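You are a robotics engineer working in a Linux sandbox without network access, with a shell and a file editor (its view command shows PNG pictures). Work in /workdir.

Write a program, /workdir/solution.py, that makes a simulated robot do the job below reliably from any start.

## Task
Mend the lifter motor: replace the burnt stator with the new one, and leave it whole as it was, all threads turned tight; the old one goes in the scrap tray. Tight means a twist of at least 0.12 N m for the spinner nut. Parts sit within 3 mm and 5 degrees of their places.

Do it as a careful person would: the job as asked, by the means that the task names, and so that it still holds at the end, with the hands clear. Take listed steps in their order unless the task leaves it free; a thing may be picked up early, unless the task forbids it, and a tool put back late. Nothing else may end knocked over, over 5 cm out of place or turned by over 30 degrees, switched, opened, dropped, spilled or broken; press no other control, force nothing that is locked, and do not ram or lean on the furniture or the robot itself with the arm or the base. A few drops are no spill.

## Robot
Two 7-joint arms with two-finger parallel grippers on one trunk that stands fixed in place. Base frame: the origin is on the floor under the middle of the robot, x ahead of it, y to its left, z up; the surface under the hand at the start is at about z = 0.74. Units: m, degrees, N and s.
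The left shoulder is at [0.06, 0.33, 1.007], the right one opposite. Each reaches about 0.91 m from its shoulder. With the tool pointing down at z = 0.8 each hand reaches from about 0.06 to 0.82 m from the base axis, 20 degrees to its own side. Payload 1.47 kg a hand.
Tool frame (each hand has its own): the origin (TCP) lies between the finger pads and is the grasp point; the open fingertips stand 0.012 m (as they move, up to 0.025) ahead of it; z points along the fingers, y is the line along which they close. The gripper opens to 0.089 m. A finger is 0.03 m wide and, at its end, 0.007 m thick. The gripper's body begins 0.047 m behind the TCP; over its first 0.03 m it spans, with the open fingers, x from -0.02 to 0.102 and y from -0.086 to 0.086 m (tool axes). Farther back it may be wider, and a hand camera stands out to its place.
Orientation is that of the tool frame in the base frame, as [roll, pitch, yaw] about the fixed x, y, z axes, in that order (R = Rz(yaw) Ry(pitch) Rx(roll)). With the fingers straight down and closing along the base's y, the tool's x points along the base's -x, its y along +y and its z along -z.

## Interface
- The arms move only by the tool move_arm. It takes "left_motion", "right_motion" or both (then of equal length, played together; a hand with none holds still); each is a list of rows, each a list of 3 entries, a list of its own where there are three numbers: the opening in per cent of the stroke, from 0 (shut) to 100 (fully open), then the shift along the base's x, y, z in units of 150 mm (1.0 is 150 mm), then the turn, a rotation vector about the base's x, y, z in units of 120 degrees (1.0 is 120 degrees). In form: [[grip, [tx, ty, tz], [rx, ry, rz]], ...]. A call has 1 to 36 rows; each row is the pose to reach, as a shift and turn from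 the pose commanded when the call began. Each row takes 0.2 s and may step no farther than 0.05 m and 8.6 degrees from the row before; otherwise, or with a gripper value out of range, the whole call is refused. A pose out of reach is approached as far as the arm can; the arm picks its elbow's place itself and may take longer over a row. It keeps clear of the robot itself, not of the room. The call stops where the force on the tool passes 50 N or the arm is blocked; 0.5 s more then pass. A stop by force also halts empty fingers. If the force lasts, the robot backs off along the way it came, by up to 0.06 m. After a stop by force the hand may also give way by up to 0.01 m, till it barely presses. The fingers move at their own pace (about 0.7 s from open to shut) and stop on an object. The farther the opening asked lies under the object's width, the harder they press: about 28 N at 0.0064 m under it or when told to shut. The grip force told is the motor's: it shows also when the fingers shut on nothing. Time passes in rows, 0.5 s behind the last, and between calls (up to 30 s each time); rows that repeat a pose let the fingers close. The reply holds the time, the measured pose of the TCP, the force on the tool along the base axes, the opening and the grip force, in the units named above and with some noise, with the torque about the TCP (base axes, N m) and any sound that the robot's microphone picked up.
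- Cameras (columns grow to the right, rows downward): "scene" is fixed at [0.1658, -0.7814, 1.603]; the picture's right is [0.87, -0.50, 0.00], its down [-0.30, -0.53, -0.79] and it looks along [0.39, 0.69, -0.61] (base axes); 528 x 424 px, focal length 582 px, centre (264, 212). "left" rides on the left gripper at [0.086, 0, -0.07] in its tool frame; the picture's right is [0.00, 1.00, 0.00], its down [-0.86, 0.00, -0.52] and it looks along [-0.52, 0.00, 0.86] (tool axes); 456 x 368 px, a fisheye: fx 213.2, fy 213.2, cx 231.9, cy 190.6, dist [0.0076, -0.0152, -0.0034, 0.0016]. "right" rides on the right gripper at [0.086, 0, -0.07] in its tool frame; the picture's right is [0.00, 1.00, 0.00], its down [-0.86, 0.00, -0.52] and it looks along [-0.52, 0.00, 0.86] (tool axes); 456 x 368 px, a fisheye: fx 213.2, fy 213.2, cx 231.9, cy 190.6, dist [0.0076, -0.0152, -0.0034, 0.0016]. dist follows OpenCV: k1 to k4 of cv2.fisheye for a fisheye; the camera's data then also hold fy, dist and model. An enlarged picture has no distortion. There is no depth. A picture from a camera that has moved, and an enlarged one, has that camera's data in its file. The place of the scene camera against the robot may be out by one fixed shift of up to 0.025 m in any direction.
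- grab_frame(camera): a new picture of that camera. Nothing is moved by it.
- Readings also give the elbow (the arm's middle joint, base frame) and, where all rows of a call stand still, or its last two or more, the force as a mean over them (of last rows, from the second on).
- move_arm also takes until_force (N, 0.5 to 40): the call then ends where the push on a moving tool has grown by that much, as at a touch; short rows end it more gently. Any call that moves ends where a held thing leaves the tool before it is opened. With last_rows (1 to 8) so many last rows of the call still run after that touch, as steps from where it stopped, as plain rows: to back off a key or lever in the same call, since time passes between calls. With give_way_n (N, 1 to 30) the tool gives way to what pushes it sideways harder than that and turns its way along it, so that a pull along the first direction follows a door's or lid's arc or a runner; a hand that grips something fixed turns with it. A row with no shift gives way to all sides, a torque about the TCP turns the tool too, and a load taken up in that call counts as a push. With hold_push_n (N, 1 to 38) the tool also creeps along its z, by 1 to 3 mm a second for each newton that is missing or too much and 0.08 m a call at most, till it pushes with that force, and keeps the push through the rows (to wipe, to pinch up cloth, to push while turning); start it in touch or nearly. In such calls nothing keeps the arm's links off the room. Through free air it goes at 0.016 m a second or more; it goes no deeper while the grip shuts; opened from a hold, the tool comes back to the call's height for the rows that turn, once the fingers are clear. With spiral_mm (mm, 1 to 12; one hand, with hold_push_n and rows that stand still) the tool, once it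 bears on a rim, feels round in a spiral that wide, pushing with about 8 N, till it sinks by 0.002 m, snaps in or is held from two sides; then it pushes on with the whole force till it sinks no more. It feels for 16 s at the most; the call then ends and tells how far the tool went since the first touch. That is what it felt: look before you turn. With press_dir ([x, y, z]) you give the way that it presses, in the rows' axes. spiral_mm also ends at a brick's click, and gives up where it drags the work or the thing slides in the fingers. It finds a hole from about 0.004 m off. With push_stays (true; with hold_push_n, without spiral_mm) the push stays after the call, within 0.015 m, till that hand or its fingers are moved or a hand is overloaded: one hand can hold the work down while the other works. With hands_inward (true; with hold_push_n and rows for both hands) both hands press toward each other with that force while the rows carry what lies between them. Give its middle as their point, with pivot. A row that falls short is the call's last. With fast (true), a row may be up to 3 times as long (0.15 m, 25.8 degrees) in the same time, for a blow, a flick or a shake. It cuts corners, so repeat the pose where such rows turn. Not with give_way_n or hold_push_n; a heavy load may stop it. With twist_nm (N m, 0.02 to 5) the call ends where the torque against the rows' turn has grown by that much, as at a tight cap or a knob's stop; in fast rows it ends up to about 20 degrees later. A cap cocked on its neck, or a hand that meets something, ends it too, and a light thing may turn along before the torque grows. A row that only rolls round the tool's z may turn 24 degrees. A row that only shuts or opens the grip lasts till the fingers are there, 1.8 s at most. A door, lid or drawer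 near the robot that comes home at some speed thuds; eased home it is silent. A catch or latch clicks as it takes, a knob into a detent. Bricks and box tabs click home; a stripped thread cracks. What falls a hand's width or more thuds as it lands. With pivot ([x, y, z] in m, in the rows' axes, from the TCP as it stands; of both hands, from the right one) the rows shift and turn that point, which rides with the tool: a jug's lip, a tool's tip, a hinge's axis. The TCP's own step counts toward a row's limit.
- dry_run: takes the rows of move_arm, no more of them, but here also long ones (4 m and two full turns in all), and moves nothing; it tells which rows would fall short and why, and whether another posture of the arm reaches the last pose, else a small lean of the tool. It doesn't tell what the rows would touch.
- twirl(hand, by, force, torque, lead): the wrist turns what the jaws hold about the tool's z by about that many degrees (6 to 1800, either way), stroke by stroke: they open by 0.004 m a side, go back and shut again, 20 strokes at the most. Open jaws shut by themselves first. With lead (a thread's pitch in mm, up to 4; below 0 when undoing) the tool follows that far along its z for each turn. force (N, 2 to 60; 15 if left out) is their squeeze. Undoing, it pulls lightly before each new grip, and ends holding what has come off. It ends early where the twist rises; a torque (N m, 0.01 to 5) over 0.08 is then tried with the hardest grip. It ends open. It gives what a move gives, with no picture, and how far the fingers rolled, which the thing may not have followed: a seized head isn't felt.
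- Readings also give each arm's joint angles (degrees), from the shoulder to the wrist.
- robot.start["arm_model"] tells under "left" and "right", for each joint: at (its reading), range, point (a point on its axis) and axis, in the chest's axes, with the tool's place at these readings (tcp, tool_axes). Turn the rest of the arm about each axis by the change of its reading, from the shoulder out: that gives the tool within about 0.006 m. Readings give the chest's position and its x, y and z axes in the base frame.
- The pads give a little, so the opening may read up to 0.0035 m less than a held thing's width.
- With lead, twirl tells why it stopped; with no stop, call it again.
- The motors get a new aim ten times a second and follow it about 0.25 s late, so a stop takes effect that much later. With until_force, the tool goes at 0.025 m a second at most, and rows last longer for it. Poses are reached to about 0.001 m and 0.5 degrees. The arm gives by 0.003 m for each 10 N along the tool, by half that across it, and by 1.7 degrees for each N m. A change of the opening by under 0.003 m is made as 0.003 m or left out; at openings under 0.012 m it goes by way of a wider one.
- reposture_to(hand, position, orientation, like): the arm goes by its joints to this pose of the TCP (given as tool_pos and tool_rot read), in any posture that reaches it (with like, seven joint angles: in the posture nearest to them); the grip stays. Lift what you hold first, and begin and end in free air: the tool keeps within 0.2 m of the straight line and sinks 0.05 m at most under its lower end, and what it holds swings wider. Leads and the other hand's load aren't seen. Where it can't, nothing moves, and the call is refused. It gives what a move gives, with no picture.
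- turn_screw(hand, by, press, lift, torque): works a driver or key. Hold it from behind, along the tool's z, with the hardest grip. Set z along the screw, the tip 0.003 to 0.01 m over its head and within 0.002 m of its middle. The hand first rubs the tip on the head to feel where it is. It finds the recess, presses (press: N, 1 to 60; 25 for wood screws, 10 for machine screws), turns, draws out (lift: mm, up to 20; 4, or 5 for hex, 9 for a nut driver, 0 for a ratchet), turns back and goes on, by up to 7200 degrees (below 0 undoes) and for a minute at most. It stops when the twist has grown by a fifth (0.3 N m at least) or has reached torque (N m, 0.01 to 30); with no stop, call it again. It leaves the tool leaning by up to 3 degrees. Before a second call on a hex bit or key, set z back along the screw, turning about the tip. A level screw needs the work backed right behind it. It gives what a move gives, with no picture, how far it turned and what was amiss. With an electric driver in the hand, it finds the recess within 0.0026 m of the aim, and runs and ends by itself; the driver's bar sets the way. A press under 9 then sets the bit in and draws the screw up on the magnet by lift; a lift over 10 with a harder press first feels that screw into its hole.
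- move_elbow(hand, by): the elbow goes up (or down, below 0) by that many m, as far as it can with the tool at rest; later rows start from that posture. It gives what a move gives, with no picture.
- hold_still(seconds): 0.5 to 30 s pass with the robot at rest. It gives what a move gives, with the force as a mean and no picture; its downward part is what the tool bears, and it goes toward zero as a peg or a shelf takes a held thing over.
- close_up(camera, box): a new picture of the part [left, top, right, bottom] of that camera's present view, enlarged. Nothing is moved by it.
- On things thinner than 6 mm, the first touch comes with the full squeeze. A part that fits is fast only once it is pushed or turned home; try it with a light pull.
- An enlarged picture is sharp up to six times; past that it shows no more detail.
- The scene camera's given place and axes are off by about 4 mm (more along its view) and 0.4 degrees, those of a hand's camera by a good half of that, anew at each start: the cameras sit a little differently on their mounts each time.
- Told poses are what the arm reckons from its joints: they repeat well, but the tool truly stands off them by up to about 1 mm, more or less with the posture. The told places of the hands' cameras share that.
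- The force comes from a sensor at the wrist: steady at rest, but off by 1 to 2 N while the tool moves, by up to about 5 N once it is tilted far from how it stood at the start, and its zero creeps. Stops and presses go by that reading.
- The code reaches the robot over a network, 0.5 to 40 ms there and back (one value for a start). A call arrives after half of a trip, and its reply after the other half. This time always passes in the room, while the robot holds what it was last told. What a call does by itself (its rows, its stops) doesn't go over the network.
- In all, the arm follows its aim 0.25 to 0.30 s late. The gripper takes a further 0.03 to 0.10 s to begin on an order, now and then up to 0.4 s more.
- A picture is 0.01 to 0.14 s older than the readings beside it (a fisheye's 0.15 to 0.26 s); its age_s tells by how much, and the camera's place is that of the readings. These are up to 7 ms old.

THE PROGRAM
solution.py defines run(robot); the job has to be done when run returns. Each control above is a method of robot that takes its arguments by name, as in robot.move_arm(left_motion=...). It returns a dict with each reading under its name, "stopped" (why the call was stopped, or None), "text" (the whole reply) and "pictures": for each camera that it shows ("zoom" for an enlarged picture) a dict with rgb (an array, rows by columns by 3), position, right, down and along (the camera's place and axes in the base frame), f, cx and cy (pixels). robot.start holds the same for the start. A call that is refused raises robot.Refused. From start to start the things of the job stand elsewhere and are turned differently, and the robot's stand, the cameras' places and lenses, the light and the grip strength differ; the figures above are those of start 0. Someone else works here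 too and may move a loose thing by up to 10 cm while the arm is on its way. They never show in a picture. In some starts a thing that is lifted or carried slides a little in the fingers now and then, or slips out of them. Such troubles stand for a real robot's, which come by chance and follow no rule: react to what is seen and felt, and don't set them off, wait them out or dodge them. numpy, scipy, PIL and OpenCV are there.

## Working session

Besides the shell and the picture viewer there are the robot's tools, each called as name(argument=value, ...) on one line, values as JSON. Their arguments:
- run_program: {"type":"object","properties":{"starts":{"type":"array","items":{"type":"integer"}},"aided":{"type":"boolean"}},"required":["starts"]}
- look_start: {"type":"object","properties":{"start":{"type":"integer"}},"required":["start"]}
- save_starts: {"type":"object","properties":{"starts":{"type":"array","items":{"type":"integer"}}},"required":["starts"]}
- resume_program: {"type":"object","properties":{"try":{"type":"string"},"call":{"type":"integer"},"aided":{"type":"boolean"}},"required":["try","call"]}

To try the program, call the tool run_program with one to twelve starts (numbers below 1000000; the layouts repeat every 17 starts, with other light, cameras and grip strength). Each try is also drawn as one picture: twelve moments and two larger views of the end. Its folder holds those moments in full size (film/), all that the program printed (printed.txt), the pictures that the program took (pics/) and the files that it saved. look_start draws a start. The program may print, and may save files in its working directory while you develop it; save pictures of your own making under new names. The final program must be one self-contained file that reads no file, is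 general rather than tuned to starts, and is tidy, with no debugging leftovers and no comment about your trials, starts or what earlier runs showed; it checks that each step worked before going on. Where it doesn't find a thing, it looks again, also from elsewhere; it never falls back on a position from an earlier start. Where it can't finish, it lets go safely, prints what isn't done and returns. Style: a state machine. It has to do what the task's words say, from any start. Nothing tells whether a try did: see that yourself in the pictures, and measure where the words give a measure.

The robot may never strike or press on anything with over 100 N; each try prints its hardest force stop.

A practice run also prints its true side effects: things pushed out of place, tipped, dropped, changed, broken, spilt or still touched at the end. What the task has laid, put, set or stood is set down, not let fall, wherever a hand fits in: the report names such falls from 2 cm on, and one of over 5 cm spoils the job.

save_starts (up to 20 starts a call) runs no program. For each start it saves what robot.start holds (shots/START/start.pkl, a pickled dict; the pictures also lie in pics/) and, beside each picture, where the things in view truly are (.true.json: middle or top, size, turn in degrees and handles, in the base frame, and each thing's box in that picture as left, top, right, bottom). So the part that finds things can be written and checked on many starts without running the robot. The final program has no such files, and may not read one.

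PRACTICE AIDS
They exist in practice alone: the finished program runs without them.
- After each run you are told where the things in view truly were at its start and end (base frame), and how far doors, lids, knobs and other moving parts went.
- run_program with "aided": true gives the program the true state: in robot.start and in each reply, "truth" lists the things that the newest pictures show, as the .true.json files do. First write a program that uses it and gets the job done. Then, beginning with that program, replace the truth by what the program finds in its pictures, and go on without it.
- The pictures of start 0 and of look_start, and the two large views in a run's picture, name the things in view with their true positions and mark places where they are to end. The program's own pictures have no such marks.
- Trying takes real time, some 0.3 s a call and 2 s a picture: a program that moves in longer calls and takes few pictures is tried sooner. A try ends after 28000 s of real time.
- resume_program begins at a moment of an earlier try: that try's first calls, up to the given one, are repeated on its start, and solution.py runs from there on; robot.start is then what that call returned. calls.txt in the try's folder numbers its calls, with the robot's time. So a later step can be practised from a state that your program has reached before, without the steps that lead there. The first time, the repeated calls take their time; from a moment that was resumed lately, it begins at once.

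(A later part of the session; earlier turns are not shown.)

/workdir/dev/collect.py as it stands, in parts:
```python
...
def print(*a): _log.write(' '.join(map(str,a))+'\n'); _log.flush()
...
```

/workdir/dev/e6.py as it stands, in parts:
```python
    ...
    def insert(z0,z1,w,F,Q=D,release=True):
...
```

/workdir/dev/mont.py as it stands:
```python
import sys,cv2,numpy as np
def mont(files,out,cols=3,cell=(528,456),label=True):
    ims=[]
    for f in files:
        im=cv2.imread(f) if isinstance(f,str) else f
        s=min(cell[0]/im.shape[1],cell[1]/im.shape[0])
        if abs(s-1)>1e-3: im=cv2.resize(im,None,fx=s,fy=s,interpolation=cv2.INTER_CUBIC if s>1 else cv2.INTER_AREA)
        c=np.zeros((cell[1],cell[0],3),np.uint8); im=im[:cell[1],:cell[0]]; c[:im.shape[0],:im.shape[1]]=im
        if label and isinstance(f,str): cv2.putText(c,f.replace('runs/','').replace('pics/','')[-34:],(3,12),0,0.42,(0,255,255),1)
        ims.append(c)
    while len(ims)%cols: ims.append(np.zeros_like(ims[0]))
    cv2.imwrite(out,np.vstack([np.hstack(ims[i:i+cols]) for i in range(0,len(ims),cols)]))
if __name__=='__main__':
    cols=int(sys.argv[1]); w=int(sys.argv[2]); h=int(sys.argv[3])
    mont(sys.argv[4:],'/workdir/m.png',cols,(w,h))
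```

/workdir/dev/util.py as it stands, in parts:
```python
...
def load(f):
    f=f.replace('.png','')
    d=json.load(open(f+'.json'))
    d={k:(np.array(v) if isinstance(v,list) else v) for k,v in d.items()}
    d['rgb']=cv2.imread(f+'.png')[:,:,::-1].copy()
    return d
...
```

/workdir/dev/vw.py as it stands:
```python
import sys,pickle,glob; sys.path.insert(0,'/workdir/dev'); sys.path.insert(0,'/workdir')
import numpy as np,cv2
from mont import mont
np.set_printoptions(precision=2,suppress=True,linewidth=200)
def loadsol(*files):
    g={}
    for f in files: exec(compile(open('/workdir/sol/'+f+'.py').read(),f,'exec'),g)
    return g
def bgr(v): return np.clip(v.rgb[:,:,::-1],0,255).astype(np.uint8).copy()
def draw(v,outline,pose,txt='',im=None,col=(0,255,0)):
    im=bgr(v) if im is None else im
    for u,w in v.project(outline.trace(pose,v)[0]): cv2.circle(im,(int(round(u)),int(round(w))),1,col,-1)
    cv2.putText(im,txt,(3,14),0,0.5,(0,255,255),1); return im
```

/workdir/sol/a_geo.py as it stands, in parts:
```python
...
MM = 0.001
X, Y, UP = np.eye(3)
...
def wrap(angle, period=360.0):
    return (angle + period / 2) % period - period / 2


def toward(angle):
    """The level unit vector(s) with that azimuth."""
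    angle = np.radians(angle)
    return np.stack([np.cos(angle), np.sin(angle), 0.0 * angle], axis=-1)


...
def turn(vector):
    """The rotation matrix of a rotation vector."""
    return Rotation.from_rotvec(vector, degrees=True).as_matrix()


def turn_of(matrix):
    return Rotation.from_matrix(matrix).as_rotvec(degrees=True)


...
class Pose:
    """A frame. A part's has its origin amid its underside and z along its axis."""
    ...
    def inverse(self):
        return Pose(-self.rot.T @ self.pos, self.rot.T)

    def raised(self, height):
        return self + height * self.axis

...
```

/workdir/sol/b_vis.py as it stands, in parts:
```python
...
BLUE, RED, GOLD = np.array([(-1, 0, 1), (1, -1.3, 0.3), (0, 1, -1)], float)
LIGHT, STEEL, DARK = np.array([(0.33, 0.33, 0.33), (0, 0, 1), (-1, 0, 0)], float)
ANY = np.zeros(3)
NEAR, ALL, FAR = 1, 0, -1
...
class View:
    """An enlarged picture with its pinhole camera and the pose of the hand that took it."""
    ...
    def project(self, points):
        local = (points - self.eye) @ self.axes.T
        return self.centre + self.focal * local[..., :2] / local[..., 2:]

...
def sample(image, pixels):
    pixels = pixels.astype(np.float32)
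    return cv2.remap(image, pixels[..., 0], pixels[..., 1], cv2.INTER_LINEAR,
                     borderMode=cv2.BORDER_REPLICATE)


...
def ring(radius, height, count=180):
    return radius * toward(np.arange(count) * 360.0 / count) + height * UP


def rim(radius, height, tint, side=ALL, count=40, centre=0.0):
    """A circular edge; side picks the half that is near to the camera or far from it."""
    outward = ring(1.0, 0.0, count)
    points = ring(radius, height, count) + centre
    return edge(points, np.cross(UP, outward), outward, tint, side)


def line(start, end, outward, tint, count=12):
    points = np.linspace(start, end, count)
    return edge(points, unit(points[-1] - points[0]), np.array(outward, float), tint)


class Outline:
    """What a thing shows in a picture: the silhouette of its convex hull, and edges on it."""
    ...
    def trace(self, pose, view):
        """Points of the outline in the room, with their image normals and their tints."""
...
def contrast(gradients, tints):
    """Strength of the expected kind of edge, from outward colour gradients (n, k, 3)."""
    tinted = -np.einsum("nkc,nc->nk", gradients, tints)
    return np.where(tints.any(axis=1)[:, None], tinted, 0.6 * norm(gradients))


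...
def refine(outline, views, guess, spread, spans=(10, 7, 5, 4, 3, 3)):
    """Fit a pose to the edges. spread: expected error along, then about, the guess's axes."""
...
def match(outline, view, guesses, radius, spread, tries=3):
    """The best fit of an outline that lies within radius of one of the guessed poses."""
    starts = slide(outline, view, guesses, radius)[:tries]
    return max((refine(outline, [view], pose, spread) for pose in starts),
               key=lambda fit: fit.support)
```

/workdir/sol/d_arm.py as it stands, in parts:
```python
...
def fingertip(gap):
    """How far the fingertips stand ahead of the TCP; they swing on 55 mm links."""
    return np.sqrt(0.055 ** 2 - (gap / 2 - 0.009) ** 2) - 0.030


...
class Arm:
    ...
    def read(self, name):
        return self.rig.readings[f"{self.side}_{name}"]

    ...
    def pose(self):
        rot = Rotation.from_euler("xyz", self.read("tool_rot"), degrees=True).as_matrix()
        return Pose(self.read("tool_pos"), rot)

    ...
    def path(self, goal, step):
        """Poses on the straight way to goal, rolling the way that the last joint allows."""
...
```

View /workdir/m.png

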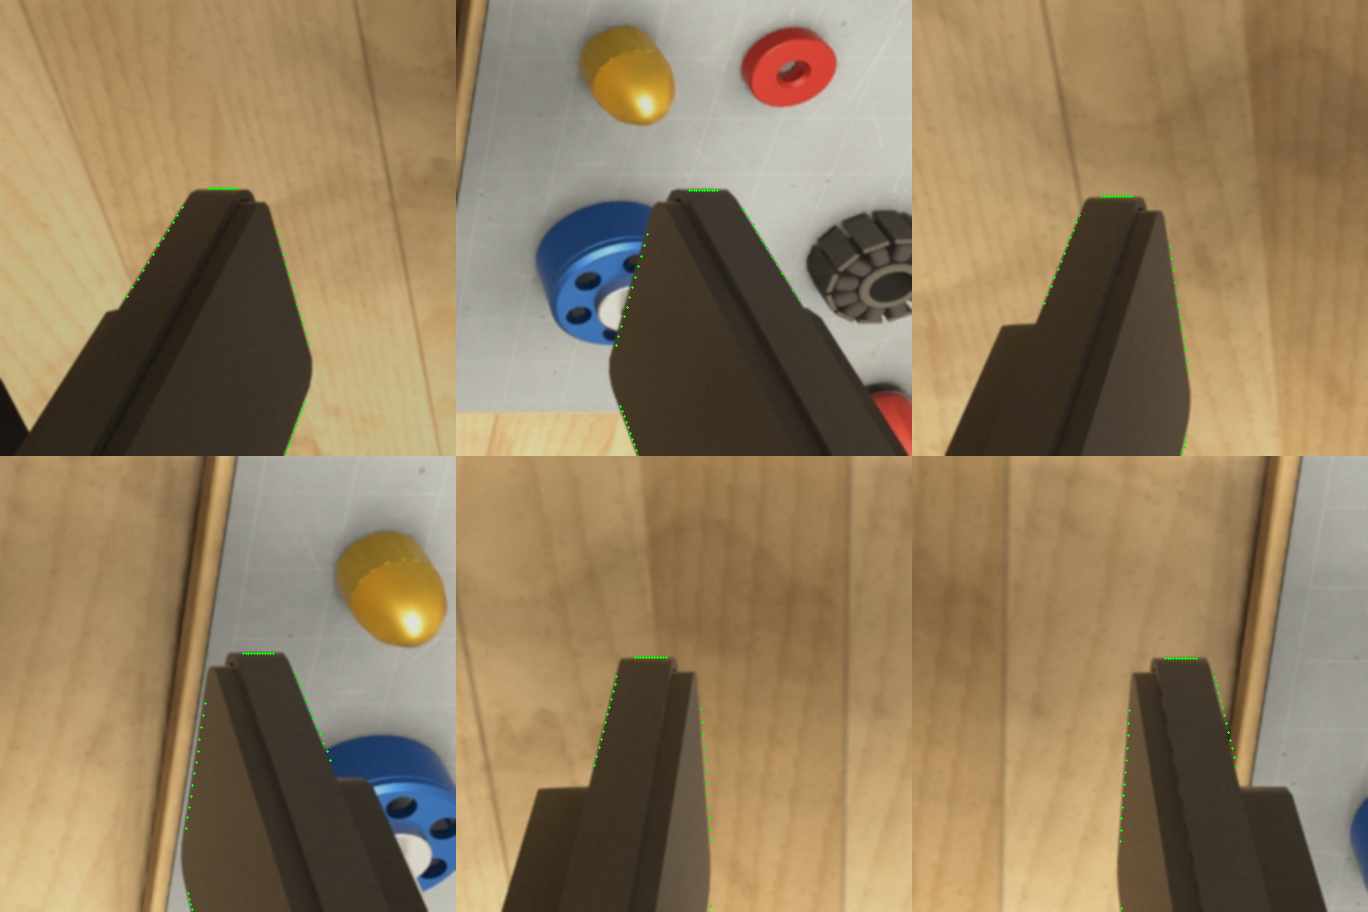

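```bash
cd /workdir; cat > sol/c_parts.py <<'E'

# ----------------------------------------------------------------------------- the things

def rings(*profile):
    return [ring(radius, height) for radius, height in profile]


def rounded_box(length, width, corner, height):
    """Points round a rectangle with rounded corners."""
    outward = ring(1.0, 0.0, 72)
    return corner * outward + np.sign(outward) * [length - corner, width - corner, 0] + height * UP


def tray_rim(length, width, height, tint):
    edges = []
    for out, along, reach, span in ((X, Y, length, width - 9), (Y, X, width, length - 9)):
        for sign in (-1, 1):
            middle = sign * reach * out + height * UP
            edges.append(line(middle - span * along, middle + span * along, sign * out, tint, 24))
    return edges


def finger_outline(gap):
    """The edges of both fingers that a hand's camera sees, in the tool's frame."""
    edges = []
    for sign in (-1, 1):
        corner, mirror = np.array([0, sign * gap / 2, fingertip(gap)]) / MM, np.array([1, sign, 1])
        for start, end, outward in (((16, 7.2, -5), (16, 7.2, -17), Y),
                                    ((15.4, 3, -1.35), (15.4, 6, -1.35), X),
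                                    ((9, 0, -1.4), (-9, 0, -1.4), -Y),
                                    ((-14.2, 0, -6), (-14.2, 0, -14), -Y)):
            edges.append(line(corner + mirror * start, corner + mirror * end, mirror * outward, -LIGHT))
    return Outline(edges)


NUT_OUTLINE = Outline(hull=rings((9.9, 0.3), (9.9, 11.85), (9.4, 14), (8.67, 17), (6.96, 20),
                                 (4.6, 22.5), (1.5, 24.5)), tint=GOLD)
WASHER_OUTLINE = Outline([rim(4.36, 6, ANY, count=30)], rings((10.94, 0.2), (10.94, 5.6)), RED)
HUB_OUTLINE = Outline([rim(3.3, 10, -LIGHT, count=30), rim(8.8, 10, ANY, count=60), rim(9, 0.2, ANY, NEAR)])
BELL_OUTLINE = Outline(
    [rim(3.71, 17.8, -BLUE, count=16, centre=14.05 * toward(60.0 * k + 30)) for k in range(6)]
    + [rim(9.04, 21.3, -BLUE, FAR), rim(2, 46, ANY, count=16), rim(3, 45, ANY, FAR, count=24)],
    rings((21.06, 0), (21.06, 16.1), (19.5, 17.8)), BLUE)
POST_OUTLINE = Outline([rim(6.06, 14.5, LIGHT, NEAR), rim(4.83, 17, LIGHT, FAR), rim(3.55, 17, ANY, NEAR),
                        rim(21.07, -0.6, ANY, FAR, count=80)])
NEW_OUTLINE = Outline([rim(6.31, 14, -LIGHT), rim(8.68, 14, STEEL), rim(15, 12.5, -BLUE, count=60), rim(16.1, 13, -STEEL, count=60)],
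                      rings((17.5, 1.2), (17.5, 12.5)), ANY)
BURNT_OUTLINE = Outline([rim(6.35, 14, ANY), rim(8.8, 14, LIGHT)], rings((17.5, 1.2), (17.5, 12.5)), DARK)
TRAY_OUTLINE = Outline(tray_rim(45, 35, 23.5, RED)[:0] + tray_rim(42, 32, 24, ANY),
                       [rounded_box(45, 35, 8, 23.5), rounded_box(43, 33, 8, 1)], RED)
E
cat > dev/prof.py <<'E'
import sys; sys.path.insert(0,'/workdir/dev')
from vw import *
g=loadsol('a_geo','b_vis','d_arm','c_parts'); globals().update(g)
D=pickle.load(open('/workdir/runs/009_start6/cal.pkl','rb'))
cam=np.array([[0,1,0],[-.856,0,-.517],[-.517,0,.856]])
def mk(z):
    p,Rm=z['tool']; return View(z,z['position']+Rm@(cam.T@np.array([0.05,-2.09,0.35]))*MM,Pose(p,Rm))
P=dict(bell=(561.49,-1.24,754),washer=(595.24,68.78,754),nut=(550.58,70.16,754),post=(640.7,129.12,778),hub=(693.84,128.78,754),stator=(728.01,140.03,754),burnt=(640.48,-.99,754))
O=dict(bell=BELL_OUTLINE,washer=WASHER_OUTLINE,nut=NUT_OUTLINE,post=POST_OUTLINE,hub=HUB_OUTLINE,stator=NEW_OUTLINE,burnt=BURNT_OUTLINE)
if __name__=='__main__':
    ims=[]
    import time
    for nm in P:
        r=[]
        for i,z in enumerate(D[nm]):
            v=mk(z); t=time.time(); true=Pose(np.array(P[nm])*MM)
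            f=match(O[nm],v,[true+np.array([.003,-.002,.0015])],0.006,np.array([.003,.003,.003,5,5,5 if nm=='bell' else 0]))
            print(nm,(f.pose.pos-true.pos)/MM,'top',(f.pose.raised(.014).pos-true.raised(.014).pos)/MM,turn_of(f.pose.rot),round(f.support,2),round(time.time()-t,2))
            if i in(0,) or (i==2 and nm=='bell'): ims.append(draw(v,O[nm],f.pose))
    mont(ims,'/workdir/m.png',4,(456,456))
E
python3 dev/prof.py
```

```text
bell [-0.18 -0.12  0.1 ] top [-0.14 -0.06  0.1 ] [-0.27  0.19 -0.45] 0.85 0.03
bell [ 0.12 -0.1   0.  ] top [ 0.08 -0.07  0.  ] [-0.09 -0.16 -0.37] 0.87 0.02
bell [-0.32 -0.4  -0.16] top [-0.28 -0.36 -0.16] [-0.15  0.17 -0.38] 0.84 0.02
bell [-0.26  0.03  0.41] top [-0.17  0.02  0.41] [ 0.02  0.36 -0.35] 0.82 0.02
bell [0.14 0.51 0.18] top [0.15 0.44 0.18] [ 0.3   0.07 -0.32] 0.86 0.02
bell [-0.09  0.2   0.22] top [-0.    0.18  0.22] [ 0.08  0.37 -0.44] 0.85 0.02
washer [-0.13 -0.5  -0.57] top [-0.06 -0.51 -0.57] [0.03 0.3  0.  ] 0.97 0.01
washer [-0.09 -0.21 -0.82] top [-0.01 -0.25 -0.82] [0.16 0.34 0.  ] 0.97 0.01
washer [-0.36 -0.07 -0.58] top [-0.35 -0.08 -0.58] [ 0.04  0.05 -0.  ] 0.95 0.01
washer [-0.06  0.19 -0.18] top [-0.03  0.16 -0.18] [0.12 0.15 0.  ] 0.97 0.01
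washer [ 0.45  0.04 -0.07] top [ 0.44  0.01 -0.07] [ 0.1  -0.04  0.  ] 0.97 0.01
washer [-0.41  0.31 -0.47] top [-0.4   0.23 -0.47] [ 0.3   0.04 -0.  ] 0.94 0.01
nut [-0.11 -0.13  0.04] top [-0.23  0.04  0.04] [-0.68 -0.47 -0.  ] 0.99 0.01
nut [ 0.23 -0.31  0.13] top [ 0.07 -0.16  0.13] [-0.61 -0.65 -0.  ] 0.98 0.01
nut [-0.39 -0.06  0.06] top [-0.51  0.21  0.05] [-1.09 -0.51 -0.  ] 0.99 0.01
nut [0.24 0.29 0.63] top [0.22 0.26 0.63] [ 0.13 -0.09  0.  ] 0.94 0.01
nut [ 0.38 -0.25  0.36] top [ 0.29 -0.28  0.36] [ 0.14 -0.37  0.  ] 0.99 0.01
nut [-0.06  0.21  0.06] top [-0.11  0.21  0.06] [-0.   -0.23 -0.  ] 0.99 0.01
post [-0.17 -0.24  0.2 ] top [-0.14 -0.23  0.2 ] [-0.04  0.1  -0.  ] 1.0 0.01
post [-0.45 -0.22  0.  ] top [-0.4  -0.21  0.  ] [-0.05  0.19 -0.  ] 1.0 0.01
post [-0.38  0.25  0.36] top [-0.35  0.24  0.36] [0.03 0.14 0.  ] 1.0 0.01
post [-0.05  0.45  0.14] top [-0.04  0.42  0.14] [0.12 0.03 0.  ] 1.0 0.01
post [0.46 0.07 0.  ] top [0.46 0.07 0.  ] [ 0.01  0.04 -0.  ] 1.0 0.01
post [0.13 0.26 0.33] top [0.14 0.23 0.33] [0.15 0.03 0.  ] 1.0 0.01
hub [-0.1   0.86  1.24] top [-0.1   1.02  1.23] [-0.67  0.01 -0.  ] 0.78 0.01
hub [-0.04 -0.16  0.55] top [-0.6   0.08  0.54] [-0.99 -2.27  0.  ] 0.86 0.01
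hub [-0.34  0.37  0.42] top [-0.18  0.72  0.42] [-1.44  0.62 -0.  ] 0.89 0.01
hub [-0.04  0.38  0.26] top [0.58 0.2  0.25] [0.71 2.57 0.01] 0.85 0.01
hub [ 0.14 -0.92  1.79] top [ 0.24 -1.37  1.78] [1.85 0.41 0.  ] 0.8 0.01
hub [0.17 0.14 0.91] top [0.79 0.03 0.89] [ 0.46  2.55 -0.  ] 0.86 0.01
stator [-0.12  0.51 -0.01] top [-0.03  0.18 -0.01] [1.38 0.39 0.  ] 0.59 0.02
stator [-0.6  -0.16  0.02] top [-0.25 -0.17  0.02] [0.04 1.44 0.  ] 0.58 0.02
stator [-0.44  0.14 -0.44] top [-0.4  -0.19 -0.45] [1.33 0.18 0.  ] 0.66 0.02
stator [ 0.14  0.09 -0.85] top [ 0.12  0.33 -0.85] [-0.95 -0.07  0.  ] 0.59 0.02
burnt [-0.24 -0.24 -0.87] top [-0.25 -0.42 -0.88] [ 0.75 -0.05  0.  ] 0.9 0.02
burnt [ 0.11 -0.3  -1.01] top [ 0.32 -0.29 -1.01] [-0.05  0.88  0.  ] 0.92 0.02
burnt [-0.27 -0.59 -0.84] top [-0.26 -0.47 -0.84] [-0.48  0.06  0.  ] 0.86 0.02
burnt [-0.17  0.33 -0.78] top [-0.32  0.32 -0.78] [ 0.02 -0.61 -0.  ] 0.89 0.02
burnt [ 0.25  0.4  -0.76] top [ 0.19  0.54 -0.76] [-0.56 -0.27 -0.  ] 0.9 0.02
burnt [-0.29  0.02 -0.85] top [-0.41 -0.01 -0.85] [ 0.12 -0.49 -0.  ] 0.89 0.02
```

View /workdir/m.png

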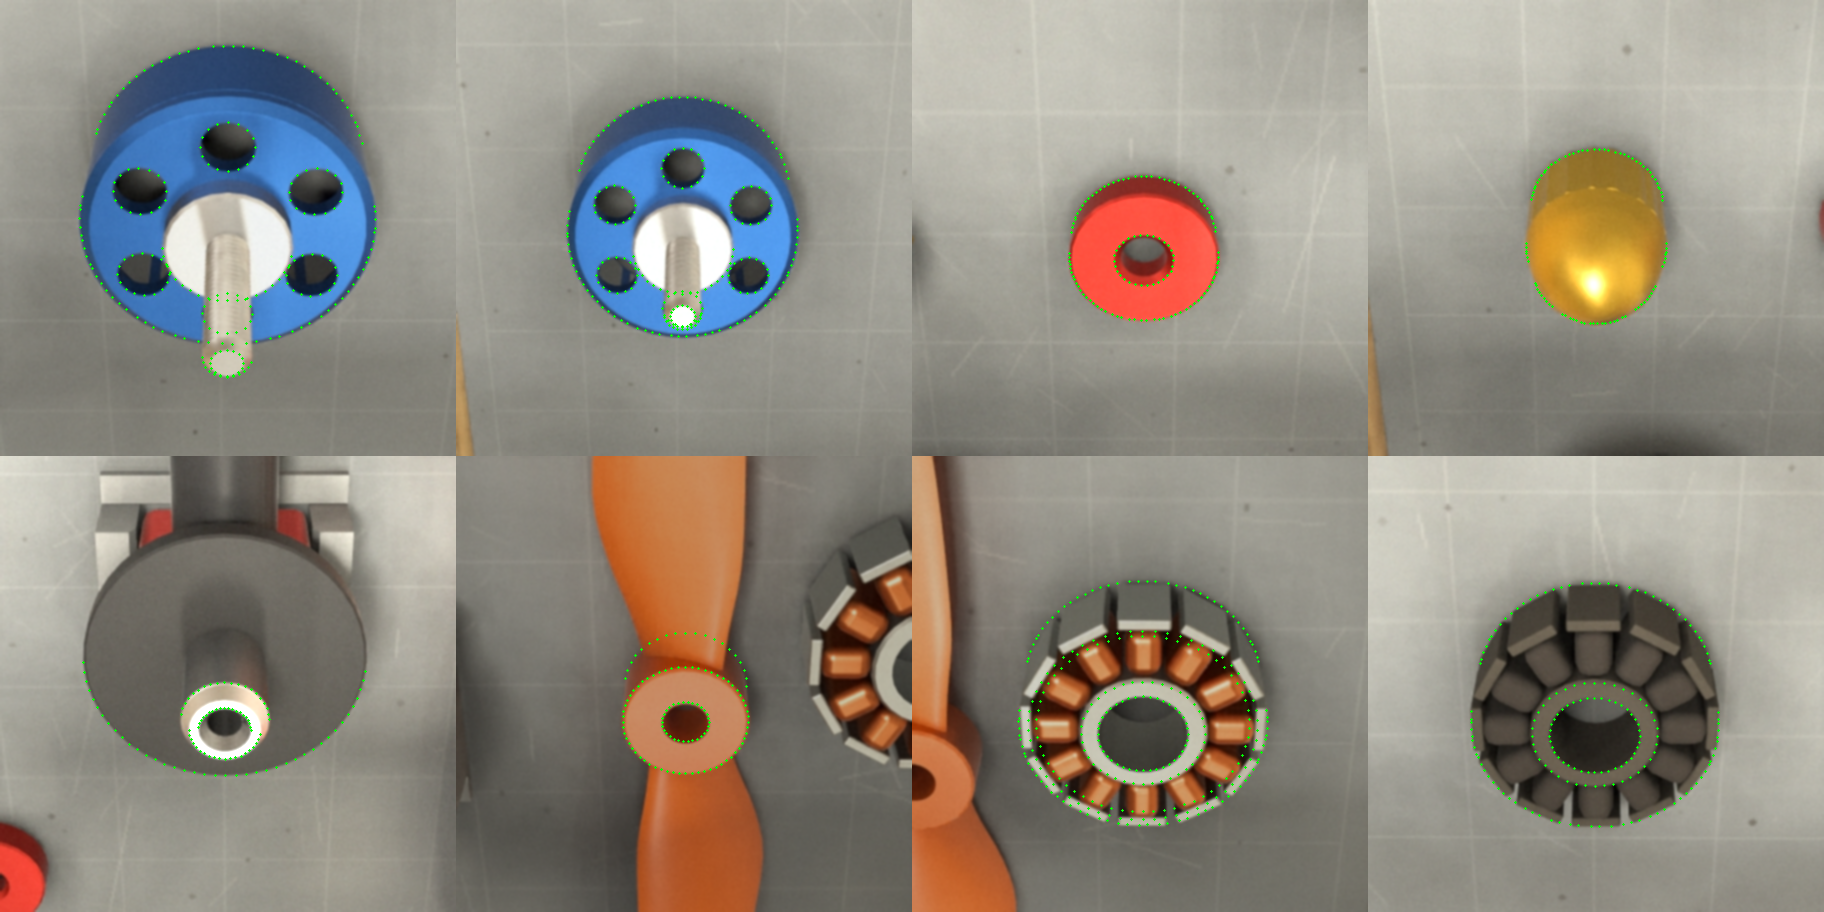

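```bash
cd /workdir; cat > dev/scan.py <<'E'
import sys; sys.path.insert(0,'/workdir/dev')
from prof import *
def scan(nm,base,tint,side,rs,hs,views=None):
    S=np.zeros((len(rs),len(hs)))
    for z in D[nm]:
        v=mk(z); f=match(base,v,[Pose(np.array(P[nm])*MM)],0.003,np.array([.003,.003,0,0,0,0]))
        for i,r in enumerate(rs):
            for j,h in enumerate(hs):
                p,n,t=Outline([rim(r,h,tint,side,count=120)]).trace(f.pose,v); uv=v.project(p)
                c=sample(v.rgb,uv[:,None]+np.array([-.5,.5])[:,None]*n[:,None]); S[i,j]+=np.mean(np.tanh(contrast(np.diff(c,axis=1),t)/10))
    S/=len(D[nm]); from scipy.ndimage import maximum_filter
    pk=np.argwhere(S==maximum_filter(S,5)); pk=sorted(pk,key=lambda k:-S[tuple(k)])[:4]
    print(nm,tint,side,[(round(rs[i],2),round(hs[j],2),round(S[i,j],2)) for i,j in pk])
a=np.arange
hb=Outline([rim(3.31,10,-LIGHT)])
for t in(LIGHT,ANY,-BLUE):
    for side in(NEAR,FAR): scan('hub',hb,t,side,a(8,10,.1),a(-1,11.5,.25))
sb=Outline([rim(6.31,14,-LIGHT),rim(8.68,14,STEEL)])
for t in(STEEL,-STEEL,BLUE,-BLUE,ANY):
    for side in(NEAR,FAR,ALL): scan('stator',sb,t,side,a(9,18.2,.15),a(11,15,.25))
scan('stator',sb,ANY,NEAR,a(16,18.5,.1),a(-1,4,.25))
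bb=Outline([rim(6.31,14,ANY),rim(8.68,14,LIGHT)])
for t,side in((LIGHT,ALL),(-LIGHT,ALL),(DARK,FAR),(LIGHT,NEAR)): scan('burnt',bb,t,side,a(5.5,18.2,.15),a(11,15,.25))
scan('burnt',bb,DARK,NEAR,a(16,18.5,.1),a(-1,4,.25))
wb=WASHER_OUTLINE
scan('washer',wb,ANY,ALL,a(3,11.5,.1),a(4,7,.25)); scan('washer',wb,LIGHT,NEAR,a(3,11.5,.1),a(4,7,.25));  scan('washer',wb,RED,NEAR,a(10,11.5,.1),a(-1,3,.25)); scan('washer',wb,RED,FAR,a(10,11.5,.1),a(4,7,.25))
scan('nut',NUT_OUTLINE,ANY,NEAR,a(9,10.5,.1),a(-1,14,.25))
scan('bell',BELL_OUTLINE,ANY,ALL,a(1,4,.1),a(43,48,.25));scan('bell',BELL_OUTLINE,ANY,NEAR,a(8,21.5,.1),a(15,23,.25))
E
python3 dev/scan.py | sed 's/np.float64//g'
```

```text
hub [0.33 0.33 0.33] 1 [((8.6), (8.75), (0.77)), ((9.2), (1.5), (0.09)), ((9.9), (-1.0), (-0.09))]
hub [0.33 0.33 0.33] -1 [((8.7), (10.0), (0.67)), ((8.7), (3.25), (0.08)), ((9.4), (-0.5), (-0.03)), ((8.0), (-1.0), (-0.03))]
hub [0. 0. 0.] 1 [((8.9), (9.25), (0.82)), ((9.0), (0.25), (0.39))]
hub [0. 0. 0.] -1 [((8.7), (10.0), (0.8)), ((9.1), (0.75), (0.28))]
hub [ 1. -0. -1.] 1 [((9.2), (9.75), (0.65)), ((8.9), (0.0), (0.5)), ((9.1), (6.5), (0.27)), ((8.0), (11.25), (-0.01))]
hub [ 1. -0. -1.] -1 [((8.9), (10.25), (0.66)), ((9.4), (2.25), (0.07)), ((9.2), (-1.0), (0.02)), ((8.0), (7.25), (-0.01))]
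stator [0. 0. 1.] 1 [((9.0), (13.5), (0.99)), ((17.25), (12.0), (0.76)), ((14.25), (11.75), (0.26)), ((14.1), (14.75), (0.11))]
stator [0. 0. 1.] -1 [((9.0), (13.25), (1.0)), ((17.25), (12.5), (0.69)), ((14.4), (12.75), (0.17)), ((11.1), (12.5), (0.13))]
stator [0. 0. 1.] 0 [((9.0), (13.5), (0.99)), ((17.4), (12.25), (0.72)), ((14.55), (12.5), (0.2)), ((13.95), (14.0), (0.11))]
stator [-0. -0. -1.] 1 [((16.05), (12.5), (0.91)), ((10.35), (13.25), (0.38)), ((13.2), (11.25), (0.09)), ((14.85), (14.75), (0.04))]
stator [-0. -0. -1.] -1 [((16.05), (12.25), (0.92)), ((10.35), (12.5), (0.42)), ((18.0), (12.5), (0.03)), ((18.0), (14.0), (0.03))]
stator [-0. -0. -1.] 0 [((15.9), (12.25), (0.91)), ((10.2), (12.75), (0.39)), ((14.7), (14.25), (0.31)), ((16.95), (14.75), (0.15))]
stator [-1.  0.  1.] 1 [((9.45), (12.5), (0.7)), ((9.0), (14.75), (0.22)), ((14.25), (12.25), (0.0)), ((16.95), (13.0), (-0.02))]
stator [-1.  0.  1.] -1 [((9.3), (13.25), (0.8)), ((17.1), (11.5), (0.01)), ((18.0), (14.5), (0.0)), ((18.15), (13.25), (-0.0))]
stator [-1.  0.  1.] 0 [((9.45), (12.75), (0.75)), ((16.95), (11.75), (-0.01)), ((18.15), (12.5), (-0.03)), ((17.7), (14.75), (-0.04))]
stator [ 1. -0. -1.] 1 [((15.45), (12.0), (0.57)), ((17.55), (12.25), (0.19)), ((13.2), (11.25), (0.16)), ((11.4), (11.0), (0.09))]
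stator [ 1. -0. -1.] -1 [((15.3), (12.5), (0.55)), ((17.55), (12.25), (0.22)), ((10.95), (14.25), (0.12)), ((12.15), (12.5), (0.11))]
stator [ 1. -0. -1.] 0 [((15.45), (12.0), (0.55)), ((16.05), (14.25), (0.26)), ((17.55), (12.25), (0.2)), ((13.05), (11.0), (0.13))]
stator [0. 0. 0.] 1 [((9.0), (13.5), (0.99)), ((16.05), (12.5), (0.91)), ((17.4), (12.25), (0.83)), ((9.0), (11.25), (0.64))]
stator [0. 0. 0.] -1 [((9.0), (13.25), (0.99)), ((16.05), (12.25), (0.92)), ((17.25), (12.5), (0.78)), ((15.6), (14.75), (0.59))]
stator [0. 0. 0.] 0 [((9.0), (13.5), (0.99)), ((15.9), (12.25), (0.91)), ((17.4), (12.25), (0.8)), ((16.8), (11.0), (0.67))]
stator [0. 0. 0.] 1 [((16.9), (-1.0), (0.36)), ((16.8), (0.25), (0.31)), ((17.3), (1.5), (0.3)), ((16.0), (3.75), (0.27))]
burnt [0.33 0.33 0.33] 0 [((8.95), (13.5), (0.85)), ((15.25), (12.5), (0.24)), ((10.6), (11.0), (0.12)), ((17.05), (11.5), (0.09))]
burnt [-0.33 -0.33 -0.33] 0 [((6.25), (14.0), (0.85)), ((16.0), (12.5), (0.72)), ((16.45), (13.75), (0.55)), ((17.8), (11.5), (0.48))]
burnt [-1.  0.  0.] -1 [((6.4), (13.75), (0.95)), ((17.5), (12.0), (0.83)), ((16.0), (12.25), (0.74)), ((15.55), (14.75), (0.54))]
burnt [0.33 0.33 0.33] 1 [((8.95), (13.25), (0.87)), ((17.05), (11.5), (0.37)), ((15.25), (12.25), (0.33)), ((11.95), (13.5), (0.04))]
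burnt [-1.  0.  0.] 1 [((17.6), (2.0), (0.71)), ((16.0), (3.75), (-0.01)), ((16.0), (2.75), (-0.01))]
washer [0. 0. 0.] 0 [((4.4), (6.0), (0.93)), ((11.0), (5.5), (0.91)), ((10.6), (6.0), (0.89)), ((3.5), (4.5), (0.84))]
washer [0.33 0.33 0.33] 1 [((10.6), (6.0), (0.76)), ((10.4), (4.5), (0.72)), ((3.4), (5.25), (0.41)), ((11.4), (6.5), (0.24))]
washer [ 1.  -1.3  0.3] 1 [((10.8), (0.0), (0.86)), ((10.0), (2.75), (0.67))]
washer [ 1.  -1.3  0.3] -1 [((10.8), (5.75), (1.0))]
nut [0. 0. 0.] 1 [((9.9), (0.0), (0.56)), ((10.1), (11.5), (0.56))]
bell [0. 0. 0.] 0 [((2.0), (46.0), (0.74)), ((3.0), (44.5), (0.59)), ((1.0), (43.0), (0.29))]
bell [0. 0. 0.] 1 [((9.0), (21.25), (0.99)), ((21.1), (16.5), (0.75)), ((19.6), (17.75), (0.67)), ((9.0), (17.75), (0.59))]
```

```bash
cd /workdir; python3 - <<'E'
s=open('sol/c_parts.py').read()
i=s.index('WASHER_OUTLINE'); 
s=s[:i]+'''WASHER_OUTLINE = Outline([rim(4.4, 6, ANY, count=30), rim(10.6, 6, LIGHT, NEAR)],
                         rings((10.9, 0.1), (10.9, 5.6)), RED)
HUB_OUTLINE = Outline([rim(3.3, 10, -LIGHT, count=30), rim(8.85, 9.6, ANY, count=60),
                       rim(8.9, 0, -BLUE, NEAR)])
BELL_OUTLINE = Outline(
    [rim(3.71, 17.8, -BLUE, count=16, centre=14.05 * toward(60.0 * k + 30)) for k in range(6)]
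    + [rim(9.04, 21.3, -BLUE, FAR), rim(2, 46, ANY, count=16), rim(3, 44.7, ANY, FAR, count=24)],
    rings((21.06, 0), (21.06, 16.1), (19.5, 17.8)), BLUE)
POST_OUTLINE = Outline([rim(6.06, 14.5, LIGHT, NEAR), rim(4.83, 17, LIGHT, FAR),
                        rim(3.55, 17, ANY, NEAR), rim(21.07, -0.6, ANY, FAR, count=80)])
STATOR_HULL = rings((17.5, 1.8), (17.45, 12.2))
NEW_OUTLINE = Outline([rim(6.3, 14, ANY), rim(9, 13.4, STEEL, count=60),
                       rim(16, 12.3, -STEEL, count=80), rim(17.35, 12.2, ANY, NEAR, count=60)],
                      STATOR_HULL, ANY)
BURNT_OUTLINE = Outline([rim(6.3, 14, ANY), rim(9, 13.4, LIGHT), rim(16, 12.3, DARK)], STATOR_HULL, DARK)
TRAY_OUTLINE = Outline(tray_rim(42, 32, 24, ANY),
                       [rounded_box(45, 35, 8, 23.5), rounded_box(43, 33, 8, 1)], RED)
'''
open('sol/c_parts.py','w').write(s)
E
python3 dev/prof.py | grep -E 'hub|stator|burnt|washer'; cat > dev/t2.py <<'E'
import sys; sys.path.insert(0,'/workdir/dev')
from vw import *
g=loadsol('a_geo','b_vis','d_arm','c_parts'); globals().update(g)
def data():
  for f in sorted(glob.glob('/workdir/runs/01[34]*/views.pkl')):
    out,T=pickle.load(open(f,'rb')); F=[o for o in out if o['tag']=='finger']; fix={}
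    for i in (0,4):
        vs=[View(o['pic'],o['eye'],Pose(*o['tool'])) for o in F[i:i+2]]
        fit=refine(finger_outline(F[i]['gap']),vs,vs[0].tool,np.array([.003,.003,.003,0,0,0]),spans=(40,25,12,6,4,3))
        fix[F[i]['side']]=-vs[0].tool.inverse()(fit.pose.pos)
    V=[]
    for o in out:
        t=Pose(*o['tool']); v=View(o['pic'],o['eye']+t.rot@fix[o['side']],t); v.tag=o['tag']; v.side=o['side']; V.append(v)
    yield f.split('/')[-2],V,T
if __name__=='__main__':
  ims=[]
  for nm,V,T in data():
    M=np.array(T['motor bell']['centre'])*[1,1,0]+.781*UP
    for v in V:
        if v.tag=='motor':
            G=[Pose(M+[.003,.003,dz],turn(y*UP)) for dz in(-.01,0.003,.012) for y in range(5,65,15)]
            f=match(BELL_OUTLINE,v,G,0.012,np.array([.003,.003,.006,2,2,8]))
            n=match(NUT_OUTLINE,v,[f.pose.raised(.038)],0.003,np.array([.002,.002,.002,2,2,0]))
            print(nm,'bell',(f.pose.pos-M)/MM,turn_of(f.pose.rot),round(f.support,2),'nut',(n.pose.pos-M)/MM,turn_of(n.pose.rot)[:2],round(n.support,2))
        if v.tag=='stator':
            c=np.array(T['new stator']['centre'])
            G=[Pose(c+[.003,.003,dz],turn(t*toward(a))).raised(-.007) for dz in(-.005,.004) for t,k in((0,1),(18,6),(36,10)) for a in np.arange(k)*360/k]
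            f=match(NEW_OUTLINE,v,G,0.012,np.array([.003,.003,.006,10,10,0]),tries=6)
            print(nm,v.side,'stator',(f.pose.raised(.007).pos-c)/MM,turn_of(f.pose.rot),T['new stator']['tilt'],round(f.support,2))
            if nm[-2:] in('t4','13','t1','t9'): ims.append(draw(v,NEW_OUTLINE,f.pose))
        if v.tag=='tray':
            t=T['scrap tray']; c=np.array(t['centre'])
            G=[Pose(c+[.003,.003,0],turn(tt*toward(a))@turn((t['yaw']+5)*UP)).raised(-.012) for tt,k in((0,1),(15,6)) for a in np.arange(k)*360/k]
            f=match(TRAY_OUTLINE,v,G,0.012,np.array([.005,.005,.006,10,10,10]),tries=6)
            print(nm,v.side,'tray',(f.pose.raised(.012).pos-c)/MM,round(f.pose.tilt,1),round(wrap(f.pose.yaw-t['yaw']),1),t['tilt'],round(f.support,2))
            if nm[-2:] in('11','t1'): ims.append(draw(v,TRAY_OUTLINE,f.pose))
  mont(ims,'/workdir/m.png',4,(400,400))
E
python3 dev/t2.py | sort -s -k2,3
```

```text
washer [-0.12 -0.38 -0.35] top [-0.07 -0.37 -0.35] [-0.01  0.23  0.  ] 0.98 0.02
washer [-0.2  -0.18 -0.61] top [-0.14 -0.19 -0.61] [ 0.07  0.26 -0.  ] 0.95 0.01
washer [-0.35  0.05 -0.3 ] top [-0.34  0.08 -0.3 ] [-0.13  0.07 -0.  ] 0.96 0.01
washer [0.08 0.18 0.06] top [0.11 0.15 0.06] [0.13 0.13 0.  ] 0.94 0.01
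washer [ 0.46 -0.06  0.12] top [ 0.47 -0.1   0.12] [ 0.15  0.06 -0.  ] 0.97 0.02
washer [-0.32  0.31 -0.24] top [-0.29  0.25 -0.24] [ 0.22  0.14 -0.  ] 0.94 0.01
hub [-0.11  0.61  1.11] top [-0.1   0.69  1.11] [-0.32  0.05 -0.  ] 0.92 0.01
hub [-0.31 -0.07  1.  ] top [-0.64  0.06  1.  ] [-0.53 -1.36  0.  ] 0.85 0.01
hub [-0.32  0.83  1.21] top [-0.26  0.88  1.21] [-0.2   0.21  0.  ] 0.91 0.01
hub [0.41 0.38 0.93] top [0.73 0.2  0.92] [0.71 1.31 0.  ] 0.91 0.01
hub [ 0.15 -0.98  1.82] top [ 0.2  -1.14  1.81] [ 0.65  0.2  -0.  ] 0.92 0.01
hub [0.43 0.16 1.27] top [0.76 0.03 1.27] [ 0.55  1.36 -0.  ] 0.9 0.01
stator [-0.04 -0.29 -0.54] top [-0.03 -0.27 -0.54] [-0.09  0.04 -0.  ] 0.9 0.02
stator [ 0.08 -0.28 -0.39] top [ 0.09 -0.28 -0.39] [0.01 0.07 0.  ] 0.86 0.02
stator [-0.41 -0.49 -0.82] top [-0.4  -0.48 -0.82] [-0.02  0.07 -0.  ] 0.9 0.02
stator [ 0.07  0.3  -0.56] top [ 0.12  0.28 -0.56] [0.08 0.2  0.  ] 0.9 0.02
burnt [-0.26  0.21 -0.01] top [-0.25  0.16 -0.01] [ 0.2   0.05 -0.  ] 0.92 0.02
burnt [-0.24 -0.18 -0.23] top [-0.17 -0.12 -0.23] [-0.22  0.26 -0.  ] 0.92 0.02
burnt [-0.28 -0.02  0.21] top [-0.26 -0.03  0.21] [0.03 0.08 0.  ] 0.96 0.02
burnt [0.26 0.36 0.08] top [0.24 0.32 0.08] [ 0.15 -0.08 -0.  ] 0.93 0.02
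burnt [ 0.33 -0.06  0.13] top [ 0.29 -0.06  0.13] [ 0.01 -0.16  0.  ] 0.93 0.02
burnt [0.27 0.03 0.3 ] top [0.25 0.01 0.3 ] [ 0.1  -0.09  0.  ] 0.93 0.02
013_start4 bell [ 0.3  -0.34 -0.86] [-0.2   0.08 -0.07] 0.46 nut [ 0.52 -0.57 36.48] [-1.76  0.67] 0.73
013_start4 bell [ 0.25  0.42 -0.15] [-0.52  0.11  0.49] 0.47 nut [ 0.39  0.52 37.99] [-0.97 -0.59] 0.88
014_start0 bell [ 2.05  0.04 -0.07] [-0.34 -0.19 -0.17] 0.47 nut [ 1.99 -0.14 37.67] [-1.29  0.15] 0.68
014_start11 bell [ 0.46 -1.5  -1.63] [-1.02  0.02 -0.47] 0.51 nut [ 0.7  -1.27 36.39] [-0.6  -0.47] 0.73
014_start13 bell [ 0.33 -0.09  0.87] [-0.29  0.09 -0.23] 0.47 nut [ 0.42 -0.1  39.09] [-0.64 -0.46] 0.88
014_start3 bell [ 0.55 -1.98 -0.49] [-0.04  0.02 -0.42] 0.47 nut [ 0.65 -1.7  37.75] [-0.65 -0.53] 0.92
014_start3 bell [ 0.32 -0.21  0.19] [ 0.04 -0.18  0.22] 0.47 nut [ 0.36 -0.47 38.13] [-0.52 -1.36] 0.9
014_start3 bell [ 0.9  -0.76  1.53] [-0.17  0.1   0.41] 0.48 nut [ 0.92 -0.59 39.59] [0.52 0.72] 0.84
014_start9 bell [ 1.91 -2.31  0.04] [ 0.1  -0.77 -0.53] 0.56 nut [ 2.01 -2.34 37.39] [-0.16 -1.28] 0.73
014_start9 bell [ 1.08 -1.15 -1.12] [ 0.45 -0.27 -0.01] 0.46 nut [ 1.02 -1.44 36.94] [-0.26 -1.16] 0.8
014_start9 bell [ 0.64 -0.83 -0.22] [-0.23 -0.13 -0.24] 0.49 nut [ 0.58 -0.73 37.84] [ 0.51 -0.02] 0.79
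014_start1 bell [-0.03 -0.25  0.19] [-0.65 -0.13  0.18] 0.47 nut [-0.   -0.13 38.26] [-1.39 -1.  ] 0.89
014_start0 bell [-0.04 -0.44  0.2 ] [-0.17 -0.18 -0.2 ] 0.5 nut [-0.14 -0.42 38.39] [ 0.73 -0.62] 0.84
014_start1 bell [-0.11  1.3   0.14] [ 0.6  -0.26 59.98] 0.5 nut [ 0.03  1.1  38.3 ] [ 1.27 -1.07] 0.87
014_start1 bell [-0.28  1.72 -1.18] [-0.42  0.15  0.45] 0.51 nut [ 0.13  1.88 36.54] [-0.36 -0.06] 0.96
014_start11 bell [-0.42 -1.67 -1.46] [-0.45  0.07 -0.19] 0.5 nut [-0.24 -1.68 36.54] [-1.37 -0.89] 0.88
014_start11 bell [-0.49  0.17 -0.24] [ 0.13  0.15 -0.49] 0.5 nut [-0.3   0.06 37.96] [ 0.88 -0.06] 0.89
014_start0 bell [-1.72 -0.54 -0.4 ] [ 0.3   0.11 -0.31] 0.47 nut [-1.52 -0.8  37.65] [-0.7  -0.69] 0.81
014_start13 bell [0.33 0.48 0.24] [ 0.05  0.1  -0.16] 0.48 nut [ 0.46  0.35 38.43] [-0.2  -0.31] 0.99
013_start4 bell [0.49 0.88 0.35] [ 0.28 -0.47 59.86] 0.49 nut [ 0.44  0.5  38.8 ] [ 0.62 -0.83] 0.87
014_start13 bell [0.54 0.36 0.94] [ 0.25  0.03 -0.19] 0.5 nut [ 0.54  0.22 39.2 ] [ 1.17 -0.07] 0.83
013_start4 left stator [ 2.5  -0.9  -4.93] [35.67 -0.04 -0.03] 36 0.86
014_start0 left stator [ 0.72 -1.6  -1.35] [ 0.56 -0.17 -0.  ] 0 0.9
014_start1 left stator [ 0.06  1.17 -3.79] [-1.34 -1.42 -0.03] 0 0.98
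014_start11 left stator [-1.64  0.73 -2.41] [-0.05  1.21  0.  ] 0 0.93
014_start13 left stator [-0.42 -1.6  -2.12] [31.22 -0.18 -0.03] 32 0.93
014_start3 left stator [ 1.77 -2.81 -5.31] [-7.08 -4.66  0.74] 0 0.91
014_start9 left stator [ 1.78 -3.    0.18] [0.5  0.23 0.08] 0 0.9
013_start4 left tray [-0.71  2.02  0.94] 0.2 0.2 0 0.84
014_start0 left tray [ 0.72 -0.79  1.88] 3.3 0.5 0 0.8
014_start1 left tray [-1.95  3.32  3.5 ] 12.9 1.5 10 0.66
014_start11 left tray [-1.93  0.59 -4.75] 11.7 -1.2 19 0.6
014_start13 left tray [-0.46 -0.17  0.7 ] 5.2 0.8 0 0.88
014_start3 left tray [-0.58  0.44  2.7 ] 0.7 0.3 0 0.99
014_start9 left tray [ 0.59 -3.83  0.73] 4.8 -1.0 0 0.81
013_start4 right stator [-1.23  1.01 -1.89] [37.07  0.31  0.1 ] 36 0.93
014_start0 right stator [ 0.59 -0.95 -2.08] [ 0.19 -0.41 -0.  ] 0 0.86
014_start1 right stator [-0.56 -0.03 -2.41] [0.09 0.21 0.  ] 0 0.88
014_start11 right stator [ 0.35 -1.08 -4.23] [-0.22  0.18  0.  ] 0 0.89
014_start13 right stator [-0.42 -0.88 -1.51] [31.75 -0.07 -0.02] 32 0.92
014_start3 right stator [-1.57  0.68 -2.78] [ 0.52 -0.33 -0.  ] 0 0.92
014_start9 right stator [ 2.48  2.15 -1.25] [ 0.57 -0.59  0.  ] 0 0.96
013_start4 right tray [-1.86  2.53 -1.24] 3.8 0.5 0 0.77
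014_start0 right tray [-0.41 -0.52  2.56] 12.1 1.4 0 0.62
014_start1 right tray [1.74 1.97 2.5 ] 20.7 2.7 10 0.54
014_start11 right tray [-0.6  -0.22  1.87] 18.1 0.0 19 0.75
014_start13 right tray [1.74 1.42 2.64] 3.2 -0.4 0 0.79
014_start3 right tray [-0.02 -0.2  -0.31] 2.7 0.9 0 0.59
014_start9 right tray [ 2.1   3.74 -0.81] 12.6 3.5 0 0.49
```

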